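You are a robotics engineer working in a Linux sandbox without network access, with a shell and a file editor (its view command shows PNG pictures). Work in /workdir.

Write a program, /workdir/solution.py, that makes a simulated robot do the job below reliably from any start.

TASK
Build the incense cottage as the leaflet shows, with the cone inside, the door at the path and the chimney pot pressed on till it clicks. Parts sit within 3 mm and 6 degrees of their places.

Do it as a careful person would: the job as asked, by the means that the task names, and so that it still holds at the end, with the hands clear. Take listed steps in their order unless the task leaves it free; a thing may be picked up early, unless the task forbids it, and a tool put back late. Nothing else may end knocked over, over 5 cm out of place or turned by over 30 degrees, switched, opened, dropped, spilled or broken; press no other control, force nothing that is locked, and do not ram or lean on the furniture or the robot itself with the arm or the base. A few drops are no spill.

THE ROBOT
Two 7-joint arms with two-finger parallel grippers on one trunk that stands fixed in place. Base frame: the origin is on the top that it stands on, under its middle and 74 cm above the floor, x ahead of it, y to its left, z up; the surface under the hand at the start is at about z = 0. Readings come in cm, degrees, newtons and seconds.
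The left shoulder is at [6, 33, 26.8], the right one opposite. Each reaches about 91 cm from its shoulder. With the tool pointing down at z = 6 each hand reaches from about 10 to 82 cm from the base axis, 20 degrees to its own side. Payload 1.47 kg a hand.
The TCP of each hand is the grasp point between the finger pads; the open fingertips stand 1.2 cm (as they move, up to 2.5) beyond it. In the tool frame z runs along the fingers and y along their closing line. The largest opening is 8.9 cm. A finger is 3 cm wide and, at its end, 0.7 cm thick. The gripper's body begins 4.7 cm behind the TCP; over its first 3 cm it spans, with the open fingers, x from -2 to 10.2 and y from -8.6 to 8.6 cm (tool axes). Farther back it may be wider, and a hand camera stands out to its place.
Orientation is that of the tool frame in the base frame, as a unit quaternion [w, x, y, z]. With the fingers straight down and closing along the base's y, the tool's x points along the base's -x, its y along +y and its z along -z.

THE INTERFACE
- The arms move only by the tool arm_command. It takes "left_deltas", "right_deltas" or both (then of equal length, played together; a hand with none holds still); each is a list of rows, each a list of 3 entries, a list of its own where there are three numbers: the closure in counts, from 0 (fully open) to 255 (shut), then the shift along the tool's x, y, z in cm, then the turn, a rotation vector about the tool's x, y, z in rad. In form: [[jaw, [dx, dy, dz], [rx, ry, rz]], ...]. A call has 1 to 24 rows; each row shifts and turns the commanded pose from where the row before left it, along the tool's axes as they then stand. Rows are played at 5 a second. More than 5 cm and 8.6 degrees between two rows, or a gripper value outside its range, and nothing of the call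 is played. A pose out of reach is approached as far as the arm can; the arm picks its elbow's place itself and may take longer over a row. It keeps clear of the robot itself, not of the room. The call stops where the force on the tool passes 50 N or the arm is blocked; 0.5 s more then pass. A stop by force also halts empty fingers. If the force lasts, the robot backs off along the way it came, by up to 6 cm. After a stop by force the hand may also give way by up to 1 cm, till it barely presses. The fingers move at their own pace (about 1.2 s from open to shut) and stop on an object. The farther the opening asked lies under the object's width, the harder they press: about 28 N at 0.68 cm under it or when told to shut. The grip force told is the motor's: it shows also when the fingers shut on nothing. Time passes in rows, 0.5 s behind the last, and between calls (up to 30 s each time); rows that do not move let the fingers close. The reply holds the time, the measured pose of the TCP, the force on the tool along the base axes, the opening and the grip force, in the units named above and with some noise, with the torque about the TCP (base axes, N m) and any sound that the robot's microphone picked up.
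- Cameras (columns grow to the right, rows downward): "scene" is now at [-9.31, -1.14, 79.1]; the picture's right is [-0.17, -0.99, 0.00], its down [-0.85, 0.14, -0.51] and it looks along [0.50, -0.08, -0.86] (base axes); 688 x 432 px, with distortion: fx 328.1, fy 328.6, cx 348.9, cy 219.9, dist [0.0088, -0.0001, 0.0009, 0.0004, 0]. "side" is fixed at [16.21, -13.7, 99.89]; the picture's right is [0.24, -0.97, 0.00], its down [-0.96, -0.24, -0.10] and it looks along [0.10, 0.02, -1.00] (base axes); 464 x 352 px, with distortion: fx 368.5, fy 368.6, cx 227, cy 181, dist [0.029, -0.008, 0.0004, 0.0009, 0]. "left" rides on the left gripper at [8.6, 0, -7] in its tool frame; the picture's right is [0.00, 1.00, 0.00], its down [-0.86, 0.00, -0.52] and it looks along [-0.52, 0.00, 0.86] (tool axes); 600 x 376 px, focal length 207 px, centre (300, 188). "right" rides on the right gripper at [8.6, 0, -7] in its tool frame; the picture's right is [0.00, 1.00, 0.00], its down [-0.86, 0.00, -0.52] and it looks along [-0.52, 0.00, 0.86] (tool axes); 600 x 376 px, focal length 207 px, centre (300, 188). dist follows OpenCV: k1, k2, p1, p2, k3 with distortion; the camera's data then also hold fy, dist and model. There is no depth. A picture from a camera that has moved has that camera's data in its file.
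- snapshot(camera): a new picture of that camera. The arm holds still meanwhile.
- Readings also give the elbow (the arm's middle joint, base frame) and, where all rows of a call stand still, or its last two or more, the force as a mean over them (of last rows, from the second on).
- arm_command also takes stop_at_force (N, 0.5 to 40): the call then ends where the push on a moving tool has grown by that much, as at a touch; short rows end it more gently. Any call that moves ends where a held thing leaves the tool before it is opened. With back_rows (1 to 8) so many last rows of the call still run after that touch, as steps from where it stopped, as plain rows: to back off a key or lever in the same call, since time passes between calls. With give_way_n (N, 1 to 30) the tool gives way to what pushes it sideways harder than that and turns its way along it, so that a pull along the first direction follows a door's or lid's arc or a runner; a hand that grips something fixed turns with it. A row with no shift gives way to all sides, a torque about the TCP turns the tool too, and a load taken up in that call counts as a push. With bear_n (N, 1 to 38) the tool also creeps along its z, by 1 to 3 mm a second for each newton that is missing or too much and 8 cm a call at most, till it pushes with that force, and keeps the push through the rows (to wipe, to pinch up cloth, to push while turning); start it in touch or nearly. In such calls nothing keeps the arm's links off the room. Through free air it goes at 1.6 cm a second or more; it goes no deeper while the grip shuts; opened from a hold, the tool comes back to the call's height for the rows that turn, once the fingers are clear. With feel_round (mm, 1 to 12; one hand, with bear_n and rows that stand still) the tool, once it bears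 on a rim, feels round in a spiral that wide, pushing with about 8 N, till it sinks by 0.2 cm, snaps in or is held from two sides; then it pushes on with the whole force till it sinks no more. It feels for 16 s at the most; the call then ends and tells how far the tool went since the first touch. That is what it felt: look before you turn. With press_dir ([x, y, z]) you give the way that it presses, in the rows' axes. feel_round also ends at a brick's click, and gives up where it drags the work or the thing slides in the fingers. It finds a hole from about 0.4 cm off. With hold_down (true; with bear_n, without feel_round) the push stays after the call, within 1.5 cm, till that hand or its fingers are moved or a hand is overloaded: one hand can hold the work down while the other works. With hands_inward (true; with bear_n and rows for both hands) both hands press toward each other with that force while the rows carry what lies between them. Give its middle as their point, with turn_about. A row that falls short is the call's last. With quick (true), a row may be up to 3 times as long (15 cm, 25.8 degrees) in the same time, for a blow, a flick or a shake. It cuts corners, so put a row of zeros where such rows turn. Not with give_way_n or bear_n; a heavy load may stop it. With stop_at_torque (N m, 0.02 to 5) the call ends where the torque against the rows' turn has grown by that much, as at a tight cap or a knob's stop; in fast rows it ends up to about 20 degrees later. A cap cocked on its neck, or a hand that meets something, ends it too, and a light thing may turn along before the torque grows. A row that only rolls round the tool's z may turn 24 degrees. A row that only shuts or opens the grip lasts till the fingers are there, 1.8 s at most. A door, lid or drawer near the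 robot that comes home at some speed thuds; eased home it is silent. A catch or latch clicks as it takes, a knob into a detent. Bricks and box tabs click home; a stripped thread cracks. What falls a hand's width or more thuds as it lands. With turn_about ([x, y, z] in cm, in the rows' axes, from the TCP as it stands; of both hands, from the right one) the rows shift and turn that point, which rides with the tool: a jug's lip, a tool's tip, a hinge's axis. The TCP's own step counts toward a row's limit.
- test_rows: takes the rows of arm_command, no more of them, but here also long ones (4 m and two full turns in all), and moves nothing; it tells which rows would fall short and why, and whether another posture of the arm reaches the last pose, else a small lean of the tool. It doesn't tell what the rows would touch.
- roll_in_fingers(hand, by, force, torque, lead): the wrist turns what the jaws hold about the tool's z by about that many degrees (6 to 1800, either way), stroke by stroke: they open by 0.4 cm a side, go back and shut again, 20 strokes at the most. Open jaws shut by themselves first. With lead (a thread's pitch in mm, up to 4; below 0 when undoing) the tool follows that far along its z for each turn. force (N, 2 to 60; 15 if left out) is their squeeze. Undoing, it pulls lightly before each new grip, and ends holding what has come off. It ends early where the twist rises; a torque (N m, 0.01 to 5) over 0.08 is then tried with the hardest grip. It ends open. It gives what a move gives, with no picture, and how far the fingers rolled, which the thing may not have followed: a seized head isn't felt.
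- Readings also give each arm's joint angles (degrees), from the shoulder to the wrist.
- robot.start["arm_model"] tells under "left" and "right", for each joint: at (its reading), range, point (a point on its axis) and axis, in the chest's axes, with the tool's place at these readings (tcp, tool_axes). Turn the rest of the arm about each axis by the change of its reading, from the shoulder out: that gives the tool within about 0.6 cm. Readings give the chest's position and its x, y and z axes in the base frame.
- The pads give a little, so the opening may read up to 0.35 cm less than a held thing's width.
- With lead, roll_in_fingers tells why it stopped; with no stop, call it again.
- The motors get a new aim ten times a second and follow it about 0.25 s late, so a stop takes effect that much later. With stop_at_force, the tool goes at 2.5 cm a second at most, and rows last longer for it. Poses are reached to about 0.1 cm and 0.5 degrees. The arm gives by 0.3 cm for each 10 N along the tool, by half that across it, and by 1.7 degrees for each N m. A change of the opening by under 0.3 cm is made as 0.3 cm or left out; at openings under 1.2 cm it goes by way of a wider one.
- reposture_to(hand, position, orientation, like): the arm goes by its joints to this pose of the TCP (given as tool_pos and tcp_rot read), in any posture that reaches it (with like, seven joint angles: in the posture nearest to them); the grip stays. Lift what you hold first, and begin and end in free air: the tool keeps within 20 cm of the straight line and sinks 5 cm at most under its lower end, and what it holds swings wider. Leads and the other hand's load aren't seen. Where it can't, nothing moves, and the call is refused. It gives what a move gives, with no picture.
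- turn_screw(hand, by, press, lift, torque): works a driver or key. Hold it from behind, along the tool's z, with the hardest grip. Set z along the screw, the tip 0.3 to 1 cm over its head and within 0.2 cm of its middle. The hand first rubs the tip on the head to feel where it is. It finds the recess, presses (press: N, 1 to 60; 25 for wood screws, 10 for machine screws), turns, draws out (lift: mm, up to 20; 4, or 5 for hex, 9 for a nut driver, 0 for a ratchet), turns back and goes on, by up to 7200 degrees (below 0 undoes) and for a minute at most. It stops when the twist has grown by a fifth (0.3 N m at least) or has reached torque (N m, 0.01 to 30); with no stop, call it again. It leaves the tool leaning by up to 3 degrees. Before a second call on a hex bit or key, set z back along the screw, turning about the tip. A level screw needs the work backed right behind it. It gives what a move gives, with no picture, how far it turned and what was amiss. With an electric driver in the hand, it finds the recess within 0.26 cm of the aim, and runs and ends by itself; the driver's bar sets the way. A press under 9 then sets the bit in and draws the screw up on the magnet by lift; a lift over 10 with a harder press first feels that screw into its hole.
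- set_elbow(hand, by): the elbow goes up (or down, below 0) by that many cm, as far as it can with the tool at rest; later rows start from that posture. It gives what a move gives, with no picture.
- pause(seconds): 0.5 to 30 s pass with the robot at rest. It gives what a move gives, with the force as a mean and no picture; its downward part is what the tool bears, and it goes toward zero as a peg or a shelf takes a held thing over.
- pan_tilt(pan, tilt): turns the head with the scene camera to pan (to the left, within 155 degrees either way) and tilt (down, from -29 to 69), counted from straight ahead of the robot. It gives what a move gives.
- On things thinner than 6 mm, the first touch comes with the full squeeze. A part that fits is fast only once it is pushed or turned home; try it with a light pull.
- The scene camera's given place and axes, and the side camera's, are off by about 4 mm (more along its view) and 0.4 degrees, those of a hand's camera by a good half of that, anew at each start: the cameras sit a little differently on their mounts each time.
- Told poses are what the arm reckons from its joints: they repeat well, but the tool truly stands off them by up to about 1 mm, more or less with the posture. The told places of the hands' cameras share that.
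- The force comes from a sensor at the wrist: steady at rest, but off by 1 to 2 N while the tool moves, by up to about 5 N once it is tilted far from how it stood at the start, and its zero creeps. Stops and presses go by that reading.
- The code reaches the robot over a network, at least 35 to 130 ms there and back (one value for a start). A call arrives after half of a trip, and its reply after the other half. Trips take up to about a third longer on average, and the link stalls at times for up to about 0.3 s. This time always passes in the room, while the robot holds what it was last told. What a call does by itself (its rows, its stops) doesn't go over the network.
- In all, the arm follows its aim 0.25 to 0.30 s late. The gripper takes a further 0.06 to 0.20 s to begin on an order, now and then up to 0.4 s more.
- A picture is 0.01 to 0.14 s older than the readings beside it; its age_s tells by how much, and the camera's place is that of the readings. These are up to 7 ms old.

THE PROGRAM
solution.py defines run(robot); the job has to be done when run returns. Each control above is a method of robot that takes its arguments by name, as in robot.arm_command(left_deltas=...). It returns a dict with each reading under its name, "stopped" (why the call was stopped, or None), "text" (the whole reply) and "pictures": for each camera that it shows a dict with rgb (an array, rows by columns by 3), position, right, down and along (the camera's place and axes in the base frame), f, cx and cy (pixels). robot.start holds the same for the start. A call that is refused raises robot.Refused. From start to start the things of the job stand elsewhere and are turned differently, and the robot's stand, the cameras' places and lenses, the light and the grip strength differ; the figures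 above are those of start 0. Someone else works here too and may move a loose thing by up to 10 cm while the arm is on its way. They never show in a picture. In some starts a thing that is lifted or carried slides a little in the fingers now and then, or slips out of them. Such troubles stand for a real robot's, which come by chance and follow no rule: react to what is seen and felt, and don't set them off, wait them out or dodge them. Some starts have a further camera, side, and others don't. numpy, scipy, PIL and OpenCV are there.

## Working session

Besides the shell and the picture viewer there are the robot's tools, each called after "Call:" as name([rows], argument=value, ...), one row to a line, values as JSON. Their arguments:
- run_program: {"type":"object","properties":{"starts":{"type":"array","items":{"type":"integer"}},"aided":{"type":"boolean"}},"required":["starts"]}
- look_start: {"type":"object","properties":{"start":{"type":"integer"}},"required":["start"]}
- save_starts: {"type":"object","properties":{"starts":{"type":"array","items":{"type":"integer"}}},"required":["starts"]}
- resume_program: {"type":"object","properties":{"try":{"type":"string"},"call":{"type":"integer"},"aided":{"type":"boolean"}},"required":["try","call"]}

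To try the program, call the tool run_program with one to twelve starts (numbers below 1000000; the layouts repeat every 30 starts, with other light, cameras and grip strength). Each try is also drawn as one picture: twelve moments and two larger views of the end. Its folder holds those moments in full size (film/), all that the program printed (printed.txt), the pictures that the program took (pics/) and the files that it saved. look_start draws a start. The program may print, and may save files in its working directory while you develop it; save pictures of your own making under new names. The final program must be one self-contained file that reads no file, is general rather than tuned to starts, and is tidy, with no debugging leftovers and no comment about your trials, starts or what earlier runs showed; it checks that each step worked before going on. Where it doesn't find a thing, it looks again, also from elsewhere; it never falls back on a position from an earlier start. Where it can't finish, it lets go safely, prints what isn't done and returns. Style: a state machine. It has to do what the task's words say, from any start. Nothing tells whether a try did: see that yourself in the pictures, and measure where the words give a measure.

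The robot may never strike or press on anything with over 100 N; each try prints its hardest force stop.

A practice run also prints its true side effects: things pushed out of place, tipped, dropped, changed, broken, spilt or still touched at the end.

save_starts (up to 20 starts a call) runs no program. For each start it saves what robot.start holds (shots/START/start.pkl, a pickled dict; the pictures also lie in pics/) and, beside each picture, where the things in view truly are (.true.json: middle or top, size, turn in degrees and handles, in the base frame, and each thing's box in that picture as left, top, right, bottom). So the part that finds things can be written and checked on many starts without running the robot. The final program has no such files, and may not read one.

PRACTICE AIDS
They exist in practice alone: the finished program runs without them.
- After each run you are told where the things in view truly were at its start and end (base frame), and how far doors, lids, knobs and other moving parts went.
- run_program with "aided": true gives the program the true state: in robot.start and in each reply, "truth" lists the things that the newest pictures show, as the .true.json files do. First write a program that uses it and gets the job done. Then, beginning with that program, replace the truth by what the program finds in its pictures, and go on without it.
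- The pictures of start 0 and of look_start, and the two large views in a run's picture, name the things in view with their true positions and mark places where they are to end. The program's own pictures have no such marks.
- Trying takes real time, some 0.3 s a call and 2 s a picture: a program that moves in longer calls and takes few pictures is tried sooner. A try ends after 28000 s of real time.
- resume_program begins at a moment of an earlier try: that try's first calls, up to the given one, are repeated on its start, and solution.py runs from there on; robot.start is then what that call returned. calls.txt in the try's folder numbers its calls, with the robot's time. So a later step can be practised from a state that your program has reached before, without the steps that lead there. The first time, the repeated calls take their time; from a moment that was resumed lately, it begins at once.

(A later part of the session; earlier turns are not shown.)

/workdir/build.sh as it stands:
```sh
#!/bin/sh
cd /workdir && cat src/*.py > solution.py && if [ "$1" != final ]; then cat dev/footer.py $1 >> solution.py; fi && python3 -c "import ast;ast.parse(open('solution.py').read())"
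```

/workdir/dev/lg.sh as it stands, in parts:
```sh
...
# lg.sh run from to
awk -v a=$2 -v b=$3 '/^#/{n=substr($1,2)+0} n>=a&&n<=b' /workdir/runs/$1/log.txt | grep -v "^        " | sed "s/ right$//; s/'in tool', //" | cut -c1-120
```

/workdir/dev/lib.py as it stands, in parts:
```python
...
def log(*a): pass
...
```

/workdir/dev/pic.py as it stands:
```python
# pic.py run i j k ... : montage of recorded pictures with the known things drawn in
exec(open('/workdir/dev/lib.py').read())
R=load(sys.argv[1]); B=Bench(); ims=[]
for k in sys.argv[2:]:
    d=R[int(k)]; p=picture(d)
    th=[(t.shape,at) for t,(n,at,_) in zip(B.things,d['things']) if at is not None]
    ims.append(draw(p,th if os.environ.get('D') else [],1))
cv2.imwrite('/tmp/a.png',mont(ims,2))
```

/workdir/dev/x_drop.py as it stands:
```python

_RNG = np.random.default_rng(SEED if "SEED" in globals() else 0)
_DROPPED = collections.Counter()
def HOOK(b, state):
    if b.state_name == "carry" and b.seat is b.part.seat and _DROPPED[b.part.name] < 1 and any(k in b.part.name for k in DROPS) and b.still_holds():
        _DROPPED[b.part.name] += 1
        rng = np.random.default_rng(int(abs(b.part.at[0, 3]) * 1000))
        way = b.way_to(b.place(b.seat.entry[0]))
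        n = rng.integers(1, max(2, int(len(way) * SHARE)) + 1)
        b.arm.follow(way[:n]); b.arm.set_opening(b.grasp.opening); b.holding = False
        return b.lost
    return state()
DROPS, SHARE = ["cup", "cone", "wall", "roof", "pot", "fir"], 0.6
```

Call:
resume_program(try="036_start53", call=134, aided=true)

```text
start 53: the program ran to its end; ended at 410 s after 66 calls; force stops 0; side effects: none; picture: runs/038_start53/film.png
truly, at the start (base frame, cm): cottage base middle [34.2, -12.9, 1.2], turned -84.0 degrees; door wall middle [27.6, 11.8, 4.9], turned -108.0 degrees; two-window wall middle [32.6, 10.1, 4.9], turned -108.0 degrees; end wall middle [28.0, -32.2, 4.9], turned -83.0 degrees; end wall middle [33.1, -31.6, 4.9], turned -83.0 degrees; tall fir middle [37.5, 8.5, 6.0], turned -108.0 degrees; short fir middle [22.8, -32.9, 4.5], turned -83.0 degrees; burner cup middle [19.8, -1.4, 1.1], turned -25.0 degrees; incense cone middle [14.8, -18.2, 1.7], turned 26.0 degrees; cottage roof middle [50.2, -8.8, 3.6], turned -87.0 degrees; chimney pot middle [47.4, -26.5, 1.3], turned 140.0 degrees; mould divider middle [40.4, -53.5, 4.7], turned -90.0 degrees; mould divider middle [35.8, -53.5, 4.7], turned -90.0 degrees; mould divider middle [31.2, -53.5, 4.7], turned -90.0 degrees; mould divider middle [26.6, -53.5, 4.7], turned -90.0 degrees; divider rack middle [33.5, -53.5, 1.0], turned -90.0 degrees
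truly, at the end (base frame, cm): cottage base middle [34.2, -12.9, 1.2], turned -84.0 degrees; door wall middle [27.6, 11.8, 4.9], turned -108.0 degrees; two-window wall middle [38.8, -9.2, 5.3], turned 97.0 degrees; end wall middle [28.0, -32.2, 4.9], turned -83.0 degrees; end wall middle [43.0, -32.7, 0.5], turned -82.0 degrees; tall fir middle [37.5, 8.5, 6.0], turned -108.0 degrees; short fir middle [22.8, -32.9, 4.5], turned -83.0 degrees; burner cup middle [35.2, -9.5, 2.6], turned -25.0 degrees; incense cone middle [35.2, -9.5, 4.7], turned 105.0 degrees; cottage roof middle [50.2, -8.8, 3.6], turned -87.0 degrees; chimney pot middle [47.4, -26.5, 1.3], turned 140.0 degrees; panel rack middle [28.0, -32.2, 1.0], turned -83.0 degrees; mould divider middle [40.4, -53.5, 4.7], turned -90.0 degrees; mould divider middle [35.8, -53.5, 4.7], turned -90.0 degrees; mould divider middle [31.2, -53.5, 4.7], turned -90.0 degrees; divider rack middle [33.5, -53.5, 1.0], turned -90.0 degrees
1:DRAG [ 38.2 -32.8   5.3] [ 42.2 -32.8   5.3]; 2:survey outer end; 4:examine outer end; 6:DRAG [ 39.9 -32.8   3.5] [ 42.9 -32.8   3.5]; 7:survey outer end; 9:examine outer end | cpu 51 real 136
```

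```bash
cd /workdir && ls runs | tail -1; grep -v "refit\|candidate\|seat " runs/038_start53/log.txt | grep -v "^        " | cut -c1-150
```

```text
038_start53
#0 251s/0/1 plan outer end wall right
#1 251s/0/1 drag outer end wall right
    DRAG [ 38.2 -32.8   5.3] [ 42.2 -32.8   5.3]
    dragged [ 42.16 -32.68   3.8 ] [-0.2  0.  -0.6]
#2 276s/19/5 survey outer end wall right
    picture 0 ([28.0, -32.2, 4.9], -83.0, 0, 'in tool', [-11.96, 19.21, 28.16])
    picture 1 ([28.0, -32.2, 4.9], -83.0, 0, 'in tool', [-10.3, -1.7, 28.01])
    picture 2 ([28.0, -32.2, 4.9], -83.0, 0, 'in tool', [-29.8, 26.21, 28.12])
    faces []
    fallen outer end wall 0.96 (array([ 39.9, -32.8,   0.5]), 90)
#3 293s/44/19 choose outer end wall right
#4 293s/44/19 examine outer end wall right
    picture 3 ([40.0, -32.7, 0.5], -82.0, 90, 'in tool', [2.94, -0.14, 11.91])
    picture 4 ([40.0, -32.7, 0.5], -82.0, 90, 'in tool', [3.04, -0.18, 11.93])
    picture 5 ([40.0, -32.7, 0.5], -82.0, 90, 'in tool', [3.15, -0.02, 12.0])
    picture 6 ([40.0, -32.7, 0.5], -82.0, 90, 'in tool', [3.0, 0.14, 11.99])
    fallen outer end wall 0.95 (array([ 39.9, -32.8,   0.4]), 90)
#5 328s/67/25 plan outer end wall right
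#6 328s/67/25 drag outer end wall right
    DRAG [ 39.9 -32.8   3.5] [ 42.9 -32.8   3.5]
    dragged [ 43.04 -32.7    3.32] [-2.3  0.6  7. ]
#7 356s/86/29 survey outer end wall right
    picture 7 ([28.0, -32.2, 4.9], -83.0, 0, 'in tool', [-11.92, 19.19, 27.8])
    picture 8 ([28.0, -32.2, 4.9], -83.0, 0, 'in tool', [-10.07, -1.9, 27.98])
    picture 9 ([28.0, -32.2, 4.9], -83.0, 0, 'in tool', [-29.87, 26.13, 28.13])
    faces []
    fallen outer end wall 0.97 (array([ 42.9, -32.7,   0.5]), 90)
#8 374s/111/45 choose outer end wall right
#9 374s/111/45 examine outer end wall right
    picture 10 ([43.0, -32.7, 0.5], -82.0, 90, 'in tool', [2.9, -0.1, 11.96])
    picture 11 ([43.0, -32.7, 0.5], -82.0, 90, 'in tool', [3.1, -0.04, 12.03])
    picture 12 ([43.0, -32.7, 0.5], -82.0, 90, 'in tool', [3.09, 0.14, 11.96])
    picture 13 ([43.0, -32.7, 0.5], -82.0, 90, 'in tool', [2.94, 0.03, 11.91])
    fallen outer end wall 0.96 (array([ 42.9, -32.7,   0.5]), 90)
#10 410s/136/51 plan outer end wall right
```

```bash
cd /workdir && python3 dev/t18.py "range(30)" 10 | grep -v "^[0-9]* $"; ./build.sh dev/x_drop.py
```

```text
0 two-window wall 9/0°
1 two-window wall 9/0°
2 two-window wall 9/0°
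3 two-window wall 9/0°
4 two-window wall 9/0°
5 two-window wall 9/15°
6 two-window wall 9/0°
7 burner cup 9/30°; two-window wall 9/0°
8 two-window wall 9/0°
9 incense cone 11/30°; two-window wall 9/0°; short fir 9/30°
10 burner cup 11/30°; two-window wall 9/0°
11 two-window wall 9/0°; short fir 9/30°
12 two-window wall 9/0°; short fir 10/30°
13 two-window wall 9/0°
14 two-window wall 9/0°
15 two-window wall 9/0°
16 burner cup 16/22° via table; two-window wall 9/0°
17 two-window wall 9/15°
18 two-window wall 9/0°
19 burner cup 15/30°; two-window wall 9/0°
20 burner cup 17/30°; two-window wall 9/0°
21 two-window wall 9/0°
22 two-window wall 9/0°
23 two-window wall 9/0°; short fir 9/30°
24 two-window wall 9/15°
25 two-window wall 9/0°
26 two-window wall 9/0°
27 incense cone 8/30°; two-window wall 9/0°; short fir 11/30°
28 two-window wall 9/0°
29 two-window wall 9/15°
```

Call:
run_program(starts=[58,59,60,61], aided=true)

```text
start 58: the program ran to its end; ended at 509 s after 261 calls; force stops 0; side effects: none; picture: runs/039_start58/film.png
truly, at the start (base frame, cm): cottage base middle [36.6, -12.9, 1.2], turned -89.0 degrees; door wall middle [30.2, 10.0, 4.9], turned -93.0 degrees; two-window wall middle [35.4, 9.7, 4.9], turned -93.0 degrees; end wall middle [36.8, -30.7, 4.9], turned -91.0 degrees; end wall middle [42.0, -30.8, 4.9], turned -91.0 degrees; tall fir middle [40.6, 9.4, 6.0], turned -93.0 degrees; short fir middle [31.6, -30.6, 4.5], turned -91.0 degrees; burner cup middle [25.0, -2.2, 1.1], turned -138.0 degrees; incense cone middle [18.8, -26.1, 1.7], turned -42.0 degrees; cottage roof middle [50.5, -8.0, 3.6], turned -90.0 degrees; chimney pot middle [49.1, -35.9, 1.3], turned 153.0 degrees; cottage leaflet middle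 [64.9, -12.0, 13.3], turned -90.0 degrees; mould divider middle [40.4, -53.5, 4.7], turned -90.0 degrees; mould divider middle [35.8, -53.5, 4.7], turned -90.0 degrees; wall rack middle [35.4, 9.7, 1.0], turned -93.0 degrees; mould divider middle [31.2, -53.5, 4.7], turned -90.0 degrees
truly, at the end (base frame, cm): cottage base middle [36.6, -12.9, 1.2], turned -89.0 degrees; door wall middle [30.2, 10.0, 4.9], turned -93.0 degrees; two-window wall middle [35.4, 9.7, 4.9], turned -93.0 degrees; end wall middle [36.8, -30.7, 4.9], turned -91.0 degrees; end wall middle [42.0, -30.8, 4.9], turned -91.0 degrees; tall fir middle [40.6, 9.4, 6.0], turned -93.0 degrees; short fir middle [31.6, -30.6, 4.5], turned -91.0 degrees; burner cup middle [37.9, -9.6, 2.6], turned -138.0 degrees; incense cone middle [27.0, -14.1, 0.5], turned 14.0 degrees; cottage roof middle [50.5, -8.0, 3.6], turned -90.0 degrees; chimney pot middle [49.1, -35.9, 1.3], turned 153.0 degrees; panel rack middle [36.8, -30.7, 1.0], turned -91.0 degrees; vanity slab middle [36.0, 49.0, 1.0], turned -90.0 degrees; wall rack middle [35.4, 9.7, 1.0], turned -93.0 degrees; cottage leaflet middle [64.9, -12.0, 13.3], turned -90.0 degrees
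Not done: the hand cannot get at the incense cone. Not in place: incense cone, two-window wall, outer end wall, inner end wall, door wall, roof, chimney pot, short fir, tall fir.
9:lost burner cu; 9:LOST burner cup [31.76 -5.3   7.36]; 10:survey burner cu; 12:examine burner cu; 26:lost incense c; 26:LOST incense cone [ 26.51 -21.27   9.13]; 27:survey incense c; 29:examine incense c; 31:DRAG [ 27.3 -13.2   4.1] [ 20.3 -13.2   4.1]; 32:survey incense c; 34:examine incense c; 36:DRAG [ 27.3 -13.2   4.1] [ 21.3 -13.2   4.1]; 37:survey incense c; 39:examine incense c; 41:DRAG [ 27.2 -13.3   4.1] [ 21.2 -13.3   4.1]; 42:survey incense c; 44:examine incense c; 46:DRAG [ 27.2 -13.3   4.1] [ 21.2 -13.3   4.1]; 47:survey incense c; 49:examine incense c; 49:SET elbow [3.8, -42.51, 54.89] | cpu 91 real 409

start 59: the program ran to its end; ended at 1297 s after 656 calls; force stops 0; side effects: none; picture: runs/039_start59/film.png
truly, at the start (base frame, cm): cottage base middle [34.6, -10.8, 1.2], turned -86.0 degrees; door wall middle [31.7, 9.7, 4.9], turned -83.0 degrees; two-window wall middle [36.8, 10.4, 4.9], turned -83.0 degrees; end wall middle [32.9, -29.8, 4.9], turned -91.0 degrees; end wall middle [38.1, -29.9, 4.9], turned -91.0 degrees; tall fir middle [42.0, 11.0, 6.0], turned -83.0 degrees; short fir middle [27.7, -29.8, 4.5], turned -91.0 degrees; burner cup middle [13.6, -7.5, 1.1], turned 67.0 degrees; incense cone middle [19.5, -23.7, 1.7], turned -91.0 degrees; cottage roof middle [49.5, -6.6, 3.6], turned -89.0 degrees; chimney pot middle [49.3, -25.4, 1.3], turned -60.0 degrees; mould divider middle [40.4, -53.5, 4.7], turned -90.0 degrees; mould divider middle [35.8, -53.5, 4.7], turned -90.0 degrees; mould divider middle [31.2, -53.5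, 4.7], turned -90.0 degrees; mould divider middle [26.6, -53.5, 4.7], turned -90.0 degrees; divider rack middle [33.5, -53.5, 1.0], turned -90.0 degrees
truly, at the end (base frame, cm): cottage base middle [34.6, -10.8, 1.2], turned -86.0 degrees; door wall middle [32.2, -7.8, 5.3], turned 94.0 degrees; two-window wall middle [39.3, -7.2, 5.3], turned 93.0 degrees; end wall middle [36.1, -12.3, 5.3], turned -176.0 degrees; end wall middle [35.4, -2.8, 5.3], turned 5.0 degrees; tall fir middle [42.0, 11.0, 6.0], turned -83.0 degrees; short fir middle [24.5, -29.9, 2.5], turned -89.0 degrees; burner cup middle [35.8, -7.5, 2.6], turned 66.0 degrees; incense cone middle [35.7, -7.5, 4.7], turned -132.0 degrees; cottage roof middle [35.8, -7.5, 12.0], turned 94.0 degrees; chimney pot middle [44.4, -18.3, 1.1], turned 41.0 degrees; wall rack middle [36.8, 10.4, 1.0], turned -83.0 degrees; jar lid middle [33.5, 24.0, 1.7], turned -90.0 degrees; vanity slab middle [36.0, 49.0, 1.0], turned -90.0 degrees; soap grid middle [26.5, 30.5, 1.1], turned -90.0 degrees; tumbler top middle [42.0, 24.0, 1.0], turned -90.0 degrees
Not done: the hand cannot get at the two-window wall. Not in place: two-window wall, chimney pot, short fir, tall fir.
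9:lost burner cu; 9:LOST burner cup [13.62 -7.39  7.37]; 10:survey burner cu; 25:lost incense c; 25:LOST incense cone [ 26.8  -18.11   8.98]; 26:survey incense c; 28:examine incense c; thud; 51:lost two-windo; 51:LOST two-window wall [38.17  6.   18.58]; 52:survey two-windo; 64:SET elbow [-0.3, -36.31, 55.69]; thud; 67:lost outer end; 67:LOST outer end wall [ 38.74 -27.81  18.79]; 68:survey outer end; thud; 83:lost inner end; 83:LOST inner end wall [ 33.42 -28.69  18.81]; 84:survey inner end; 86:examine inner end; 96:examine inner end; thud; 119:lost door wall; 119:LOST door wall [32.45  6.15 18.79]; 120:survey door wall; 122:examine door wall; 135:examine door wall; 159:lost roof; 159:LOST roof [44.5  -6.51 17.6 ]; 160:survey roof; 162:examine roof; thud; 176:lost chimney p; 176:LOST chimney pot [ 44.42 -16.36  20.18]; 177:survey chimney p; 177:ELBOW 34.9 [21.05, -29.55, 19.94]; 177:SET | cpu 2498 real 3522

start 60: the program ran to its end; ended at 1778 s after 869 calls; force stops 0; side effects: none; picture: runs/039_start60/film.png
truly, at the start (base frame, cm): cottage base middle [32.2, -13.9, 1.2], turned -90.0 degrees; door wall middle [39.6, 11.2, 4.9], turned -108.0 degrees; two-window wall middle [44.6, 9.7, 4.9], turned -108.0 degrees; end wall middle [34.3, -31.5, 4.9], turned -88.0 degrees; end wall middle [39.5, -31.3, 4.9], turned -88.0 degrees; tall fir middle [49.5, 8.1, 6.0], turned -108.0 degrees; short fir middle [29.1, -31.6, 4.5], turned -88.0 degrees; burner cup middle [21.7, 6.9, 1.1], turned 156.0 degrees; incense cone middle [19.3, -9.2, 1.7], turned -142.0 degrees; cottage roof middle [48.2, -7.3, 3.6], turned -85.0 degrees; chimney pot middle [47.3, -24.5, 1.3], turned 158.0 degrees; mould divider middle [40.4, -53.5, 4.7],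 turned -90.0 degrees; mould divider middle [35.8, -53.5, 4.7], turned -90.0 degrees; mould divider middle [31.2, -53.5, 4.7], turned -90.0 degrees; mould divider middle [26.6, -53.5, 4.7], turned -90.0 degrees; divider rack middle [33.5, -53.5, 1.0], turned -90.0 degrees
truly, at the end (base frame, cm): cottage base middle [32.2, -13.8, 1.2], turned -90.0 degrees; door wall middle [30.1, -10.7, 5.3], turned -90.0 degrees; two-window wall middle [37.1, -10.7, 5.3], turned -90.0 degrees; end wall middle [33.5, -5.9, 5.3], turned 180.0 degrees; end wall middle [33.6, -15.4, 5.3], turned 0.0 degrees; tall fir middle [49.5, 8.1, 6.0], turned -107.0 degrees; short fir middle [29.1, -31.6, 4.5], turned -88.0 degrees; burner cup middle [33.6, -10.6, 2.6], turned -8.0 degrees; incense cone middle [33.6, -10.7, 4.7], turned -12.0 degrees; cottage roof middle [10.8, 1.4, 2.5], turned 176.0 degrees; chimney pot middle [47.3, -24.5, 1.3], turned 158.0 degrees; vanity slab middle [36.0, 49.0, 1.0], turned -90.0 degrees; jar lid middle [33.5, 24.0, 1.7], turned -90.0 degrees; soap grid middle [26.5, 30.5, 1.1], turned -90.0 degrees
Not done: the hand cannot get at the roof. Not in place: roof, chimney pot, short fir, tall fir.
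9:lost burner cu; 9:LOST burner cup [29.14 -1.45  7.34]; 10:survey burner cu; 25:lost incense c; 25:LOST incense cone [25.56 -8.99  8.79]; 26:survey incense c; 28:examine incense c; 42:lost two-windo; 42:LOST two-window wall [41.72 -1.19 14.13]; 43:survey two-windo; 45:examine two-windo; thud; 59:lost outer end; 59:LOST outer end wall [ 36.57 -22.35  18.92]; 60:survey outer end; 75:lost inner end; 75:LOST inner end wall [ 37.02 -21.71  18.89]; 76:survey inner end; thud; 91:lost door wall; 91:LOST door wall [37.26  3.76 18.89]; 92:survey door wall; 94:examine door wall; 117:lost roof; 117:LOST roof [39.48 -8.97 17.76]; 118:survey roof; 120:examine roof; 130:examine roof; 132:ELBOW 20.4 [18.48, 4.32, 14.75]; 132:SET elbow [27.61, -52.51, 32.91]; 133:ELBOW 30.7 [18.1, 3.82, 11.42]; 133:STOP  the arm was blocked (forearm on someth; 133:TAKE FAILED stopped in row 16 (right hand): ; 134:survey | cpu 589 real 1858

start 61: the program ran to its end; ended at 1927 s after 1067 calls; force stops 0; side effects: none; picture: runs/039_start61/film.png
truly, at the start (base frame, cm): cottage base middle [32.2, -13.9, 1.2], turned -87.0 degrees; door wall middle [21.7, 9.0, 4.9], turned -102.0 degrees; two-window wall middle [26.8, 7.9, 4.9], turned -102.0 degrees; end wall middle [43.1, -31.9, 4.9], turned -90.0 degrees; end wall middle [48.3, -31.9, 4.9], turned -90.0 degrees; tall fir middle [31.8, 6.9, 6.0], turned -102.0 degrees; short fir middle [37.9, -31.9, 4.5], turned -90.0 degrees; burner cup middle [15.1, -15.5, 1.1], turned 82.0 degrees; incense cone middle [39.8, 11.0, 1.7], turned 131.0 degrees; cottage roof middle [50.3, -5.6, 3.6], turned -89.0 degrees; chimney pot middle [48.3, -20.7, 1.3], turned -28.0 degrees; cottage leaflet middle [64.9, -12.0, 13.3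], turned -90.0 degrees; panel rack middle [43.1, -31.9, 1.0], turned -90.0 degrees; mould divider middle [35.8, -53.5, 4.7], turned -90.0 degrees; mould divider middle [40.4, -53.5, 4.7], turned -90.0 degrees; mould divider middle [31.2, -53.5, 4.7], turned -90.0 degrees
truly, at the end (base frame, cm): cottage base middle [32.2, -13.9, 1.2], turned -87.0 degrees; door wall middle [29.8, -10.8, 5.3], turned -87.0 degrees; two-window wall middle [37.0, -10.5, 5.3], turned 93.0 degrees; end wall middle [33.6, -15.4, 5.3], turned 2.0 degrees; end wall middle [33.1, -5.9, 5.3], turned 3.0 degrees; tall fir middle [31.9, 6.9, 6.0], turned -102.0 degrees; short fir middle [37.9, -31.9, 4.5], turned -90.0 degrees; burner cup middle [33.4, -10.6, 2.6], turned 72.0 degrees; incense cone middle [33.4, -10.6, 4.7], turned -172.0 degrees; cottage roof middle [33.5, -10.6, 12.0], turned -87.0 degrees; chimney pot middle [54.1, -12.9, 1.3], turned -54.0 degrees; cottage leaflet middle [64.9, -12.0, 13.3], turned -90.0 degrees; vanity slab middle [36.0, 49.0, 1.0], turned -90.0 degrees; panel rack middle [43.1, -31.9, 1.0], turned -90.0 degrees
Not done: the hand cannot get at the chimney pot. Not in place: chimney pot, short fir, tall fir.
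9:lost burner cu; 9:LOST burner cup [ 17.51 -14.05   7.68]; 10:survey burner cu; 25:lost incense c; 25:LOST incense cone [38.03  0.8  10.26]; 26:survey incense c; 28:examine incense c; 31:TAKE FAILED None 0.03800586225591176; 32:survey incense c; 34:examine incense c; 37:STOP  the held thing left the tool; the comm; 37:TAKE FAILED None 0.013208847927310504; 38:survey incense c; 40:examine incense c; 50:examine incense c; thud; 73:lost two-windo; 73:LOST two-window wall [33.52 -0.64 20.27]; 74:survey two-windo; 76:examine two-windo; 86:examine two-windo; 86:SET elbow [6.91, -47.5, 52.82]; thud; 90:STOP  the held thing left the tool; the comm; 90:TRAVEL FAILED stopped in row 11 (right hand); 91:lost two-windo; 91:LOST two-window wall [14.61 -2.71 16.58]; 92:survey two-windo; 94:examine two-windo; 98:STOP  the held thing left the tool; the comm; 98:TRAVEL FAILED stopped in row 6 (right hand | cpu 821 real 2223
```

```bash
cd /workdir; ls -la runs/039_*/rec.pkl; cat > dev/ls.sh <<'E'
#!/bin/sh
# short log: ls.sh run from to
awk -v a=$2 -v b=$3 '/^#/{n=substr($1,2)+0} n>=a&&n<=b' /workdir/runs/$1/log.txt | grep -v "^        \|picture\|refit\|candidate\|    seat \|faces" | sed 's/ right$//; s/array//; s/ [0-9]*s\/[0-9]*\// /' | cut -c1-${W:-130} | awk '/^#/{printf "%s%s", (NR>1?"\n":""), $0; next}{sub(/^ +/,""); printf " | %s", $0}END{print ""}' | grep -v " choose [a-z -]*$\| release [a-z -]*$"
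E
chmod +x dev/ls.sh; dev/ls.sh 039_start58 25 36; python3 dev/t22.py 039_start58 30 | head -40; D=1 python3 dev/pic.py 039_start58 $(awk '/^#29 /{f=1} f&&/picture/{print $2; n++} n==4{exit}' runs/039_start58/log.txt)
```

```text
-rw-r--r-- 1 agent agent  40217139 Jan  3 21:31 runs/039_start58/rec.pkl
-rw-r--r-- 1 agent agent 102960795 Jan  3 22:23 runs/039_start59/rec.pkl
-rw-r--r-- 1 agent agent 127507650 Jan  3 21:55 runs/039_start60/rec.pkl
-rw-r--r-- 1 agent agent 162969798 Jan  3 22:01 runs/039_start61/rec.pkl
#25 41 carry incense cone
#26 41 lost incense cone | LOST incense cone [ 26.51 -21.27   9.13]
#27 41 survey incense cone | fallen incense cone 0.87 (([ 27.7, -14. ,   0.6]), 63)
#29 44 examine incense cone | fallen incense cone 0.93 (([ 27.6, -13.8,   0.6]), 100)
#30 47 plan incense cone
#31 50 drag incense cone | DRAG [ 27.3 -13.2   4.1] [ 20.3 -13.2   4.1] | dragged [ 20.52 -13.1    2.41] [2.9 0.8 5. ]
#32 50 survey incense cone | fallen incense cone 0.8 (([ 28.1, -14.4,  -0. ]), 125)
#34 54 examine incense cone | fallen incense cone 0.96 (([ 27.5, -13.9,   0.6]), 101)
#35 57 plan incense cone
#36 59 drag incense cone | DRAG [ 27.3 -13.2   4.1] [ 21.3 -13.2   4.1] | dragged [ 21.39 -13.1    2.43] [ 2.8 -1.5  5. ]
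incense cone (28.13 -15.43 0.92 yaw -157.9 tilt 100.1)
plain 1.4 [ 26.7 -11.8   0.5] 73 effort 18.5 crowd inf low -7.92 [np.float64(-0.86)]
plain 1.4 [ 26.8 -11.8   0.5] 70 effort 17.1 crowd inf low -7.77 [np.float64(-1.47)]
plain 1.4 [ 26.9 -11.8   0.5] 71 effort 17.4 crowd inf low -7.92 [np.float64(-1.58), np.float64(-0.84), np.float64(0.17)]
plain 1.4 [ 27.  -11.7   0.5] 75 effort 19.5 crowd inf low -7.77 [np.float64(-2.44), np.float64(-2.37), np.float64(-2.39)]
plain 1.4 [ 26.7 -11.8   0.5] 73 effort 23.9 crowd inf low -3.08 [np.float64(-0.86)]
plain 1.4 [ 26.8 -11.8   0.5] 70 effort 18.3 crowd inf low -2.66 [np.float64(-1.47)]
plain 1.4 [ 26.9 -11.8   0.5] 71 effort 17.4 crowd inf low -2.84 [np.float64(-1.58), np.float64(-0.84), np.float64(0.17)]
plain 1.4 [ 27.  -11.7   0.5] 75 effort 19.5 crowd inf low -3.19 [np.float64(-2.44), np.float64(-2.37), np.float64(-2.39)]
plain 1.4 [ 26.3 -12.    0.9] 69 effort 16.5 crowd inf low -5.08 [np.float64(-0.73)]
plain 1.4 [ 26.5 -11.9   1.1] 60 effort 12.4 crowd inf low -4.97 [np.float64(-0.7)]
plain 1.4 [ 26.8 -11.8   1.1] 55 effort 10.6 crowd inf low -4.49 [np.float64(-0.93)]
plain 1.4 [ 27.1 -11.7   1.1] 56 effort 11.0 crowd inf low -4.72 [np.float64(-1.41), np.float64(0.17)]
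plain 1.4 [ 27.3 -11.6   1. ] 63 effort 13.7 crowd inf low -5.06 [np.float64(-1.97), np.float64(0.27), np.float64(-0.19), np.float64(-3.63)]
plain 1.4 [ 27.6 -11.6   0.8] 73 effort 18.6 crowd inf low -5.01 [np.float64(-3.23), np.float64(-1.95), np.float64(-4.18), np.float64(-2.64), np.float64(-0.52)]
plain 1.4 [ 26.3 -12.    0.9] 69 effort 26.6 crowd inf low -2.19 [np.float64(-0.73)]
plain 1.4 [ 26.5 -11.9   1.1] 60 effort 16.5 crowd inf low -1.96 [np.float64(-0.7)]
plain 1.4 [ 26.8 -11.8   1.1] 55 effort 11.4 crowd inf low -1.69 [np.float64(-0.93)]
plain 1.4 [ 27.1 -11.7   1.1] 56 effort 11.0 crowd inf low -1.82 [np.float64(-1.41), np.float64(0.17)]
plain 1.4 [ 27.3 -11.6   1. ] 63 effort 13.7 crowd inf low -1.99 [np.float64(-1.97), np.float64(0.27), np.float64(-0.19), np.float64(-3.63)]
plain 1.4 [ 27.6 -11.6   0.8] 73 effort 18.6 crowd inf low -2.99 [np.float64(-3.23), np.float64(-1.95), np.float64(-4.18), np.float64(-2.64), np.float64(-0.52)]
righting 1.3 [ 27.  -12.2   2.5] 70 effort 5.5 crowd inf low -5.64 [np.float64(-0.78)]
righting 1.3 [ 27.  -12.2   2.5] 70 effort 5.9 crowd inf low -0.58 [np.float64(-0.78)]
righting 1.3 [ 27.  -12.2   2.6] 64 effort 4.6 crowd inf low -4.49 [np.float64(-0.73)]
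righting 1.3 [ 27.  -12.2   2.6] 64 effort 5.0 crowd inf low 0.12 [np.float64(-0.73)]
righting 1.3 [ 27.  -12.2   2.7] 59 effort 3.9 crowd inf low -3.49 [np.float64(-0.75)]
righting 1.3 [ 27.  -12.2   2.7] 59 effort 4.2 crowd inf low 0.08 [np.float64(-0.75)]
righting 1.3 [ 27.  -12.3   2.8] 55 effort 3.4 crowd inf low -2.66 [np.float64(-0.76)]
righting 1.3 [ 27.  -12.3   2.8] 55 effort 3.6 crowd inf low 0.06 [np.float64(-0.76)]
righting 1.3 [ 27.  -12.3   2.8] 51 effort 2.9 crowd inf low -1.82 [np.float64(-0.75)]
righting 1.3 [ 27.  -12.3   2.8] 51 effort 3.1 crowd inf low 0.04 [np.float64(-0.75)]
righting 1.3 [ 27.1 -12.4   2.9] 46 effort 2.4 crowd inf low -0.76 [np.float64(-0.74)]
righting 1.3 [ 27.1 -12.4   2.9] 46 effort 2.5 crowd inf low 0.01 [np.float64(-0.74)]
righting 1.3 [ 27.1 -12.5   2.9] 40 effort 1.8 crowd inf low -0.02 [np.float64(-0.77)]
righting 1.3 [ 27.1 -12.5   2.9] 40 effort 1.8 crowd inf low -0.02 [np.float64(-0.74)]
righting 1.3 [ 27.2 -12.7   2.9] 32 effort 1.1 crowd inf low -0.04 [np.float64(-0.79)]
righting 1.3 [ 27.2 -12.7   2.9] 32 effort 1.1 crowd inf low -0.04 [np.float64(-0.81)]
loose 3.4 [ 26.6 -13.8   2.7] 61 effort 16.0 crowd inf low -3.96 [np.float64(-0.36)]
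loose 3.4 [ 26.6 -13.8   2.7] 61 effort 16.0 crowd inf low -0.26 [np.float64(-0.36)]
loose 3.4 [ 27.1 -13.6   2.9] 46 effort 18.6 crowd inf low -0.80 [np.float64(-0.54)]Traceback (most recent call last):
  File "/workdir/dev/t22.py", line 18, in <module>
    print(len(P.stands(part)),len(P.beds(part)))
                                  ~~~~~~^^^^^^
TypeError: Planner.beds() missing 1 required positional argument: 'stands'
```

View /tmp/a.png

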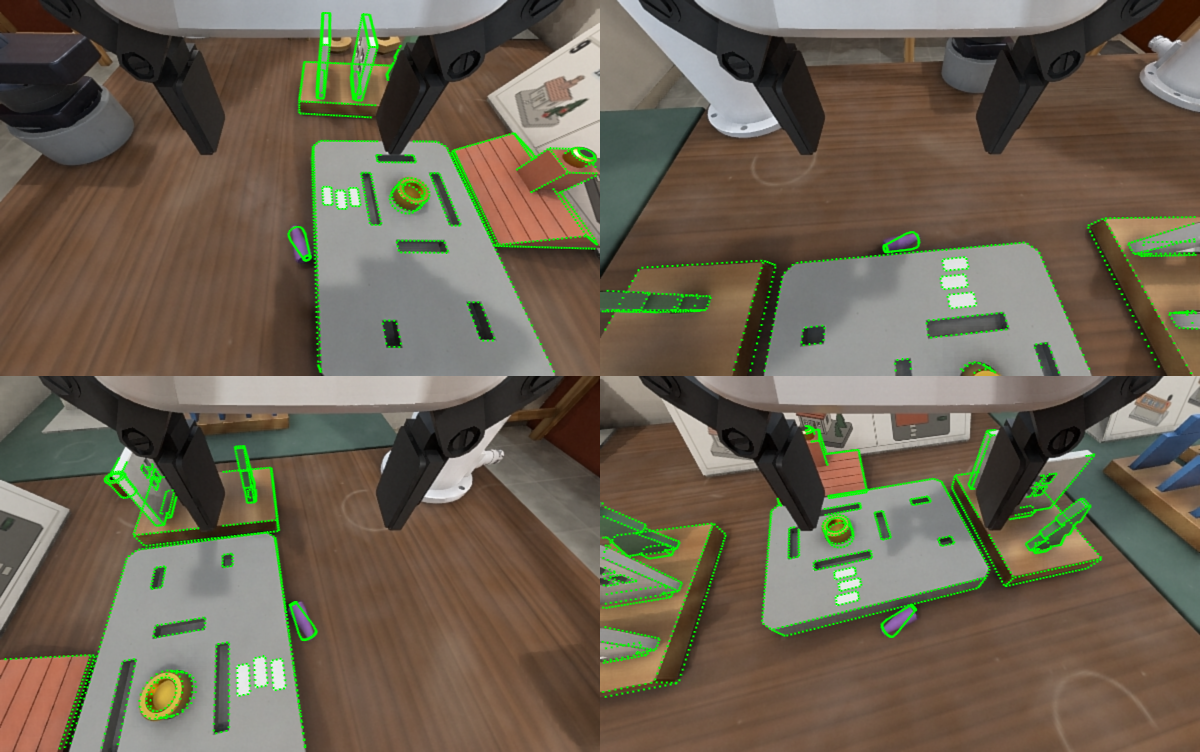

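```bash
cd /workdir && sed -i 's/len(P.beds(part))/len(P.beds(part,P.stands(part)))/' dev/t22.py; dev/ls.sh 039_start59 174 260 | cut -c1-330
```

```text
#174 149 take chimney pot | gripped 2.34 [-0.3, 0.6, 0.5] [ 0.023 -0.005  0.101]
#175 149 carry chimney pot | heard thud
#176 149 lost chimney pot | LOST chimney pot [ 44.42 -16.36  20.18]
#177 149 survey chimney pot | fallen chimney pot 0 False | fallen chimney pot 0 False | fallen chimney pot 0 False | ELBOW 34.9 [21.05, -29.55, 19.94] | SET elbow [-17.4, -46.99, 38.72] | fallen chimney pot 0 False
#179 1759 survey chimney pot | UNSEATED two-window wall 0.9 0.98 0.24 7.6 | fallen chimney pot 0 False | fallen two-window wall 0 False | fallen chimney pot 0.73 (([ 39.8, -26.5,   1.7]), 121) | fallen two-window wall 0.62 (([ 9.3, 33.8, -0.9]), 143)
#181 2496 examine two-window wall | unreached right hand would fall short: row 5, 6, 7, 8 (row 5: the arm would meet the other arm; short by 1.8 cm and 1.0 degree | unreached right hand would fall short: row 4, 5, 6, 7, 8 (row 4: the arm would meet the other arm; short by 1.8 cm and 4.0 deg | unreached right hand would fall shor
#182 2496 plan two-window wall
#183 2497 drag two-window wall
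#184 2498 finish two-window wall
```

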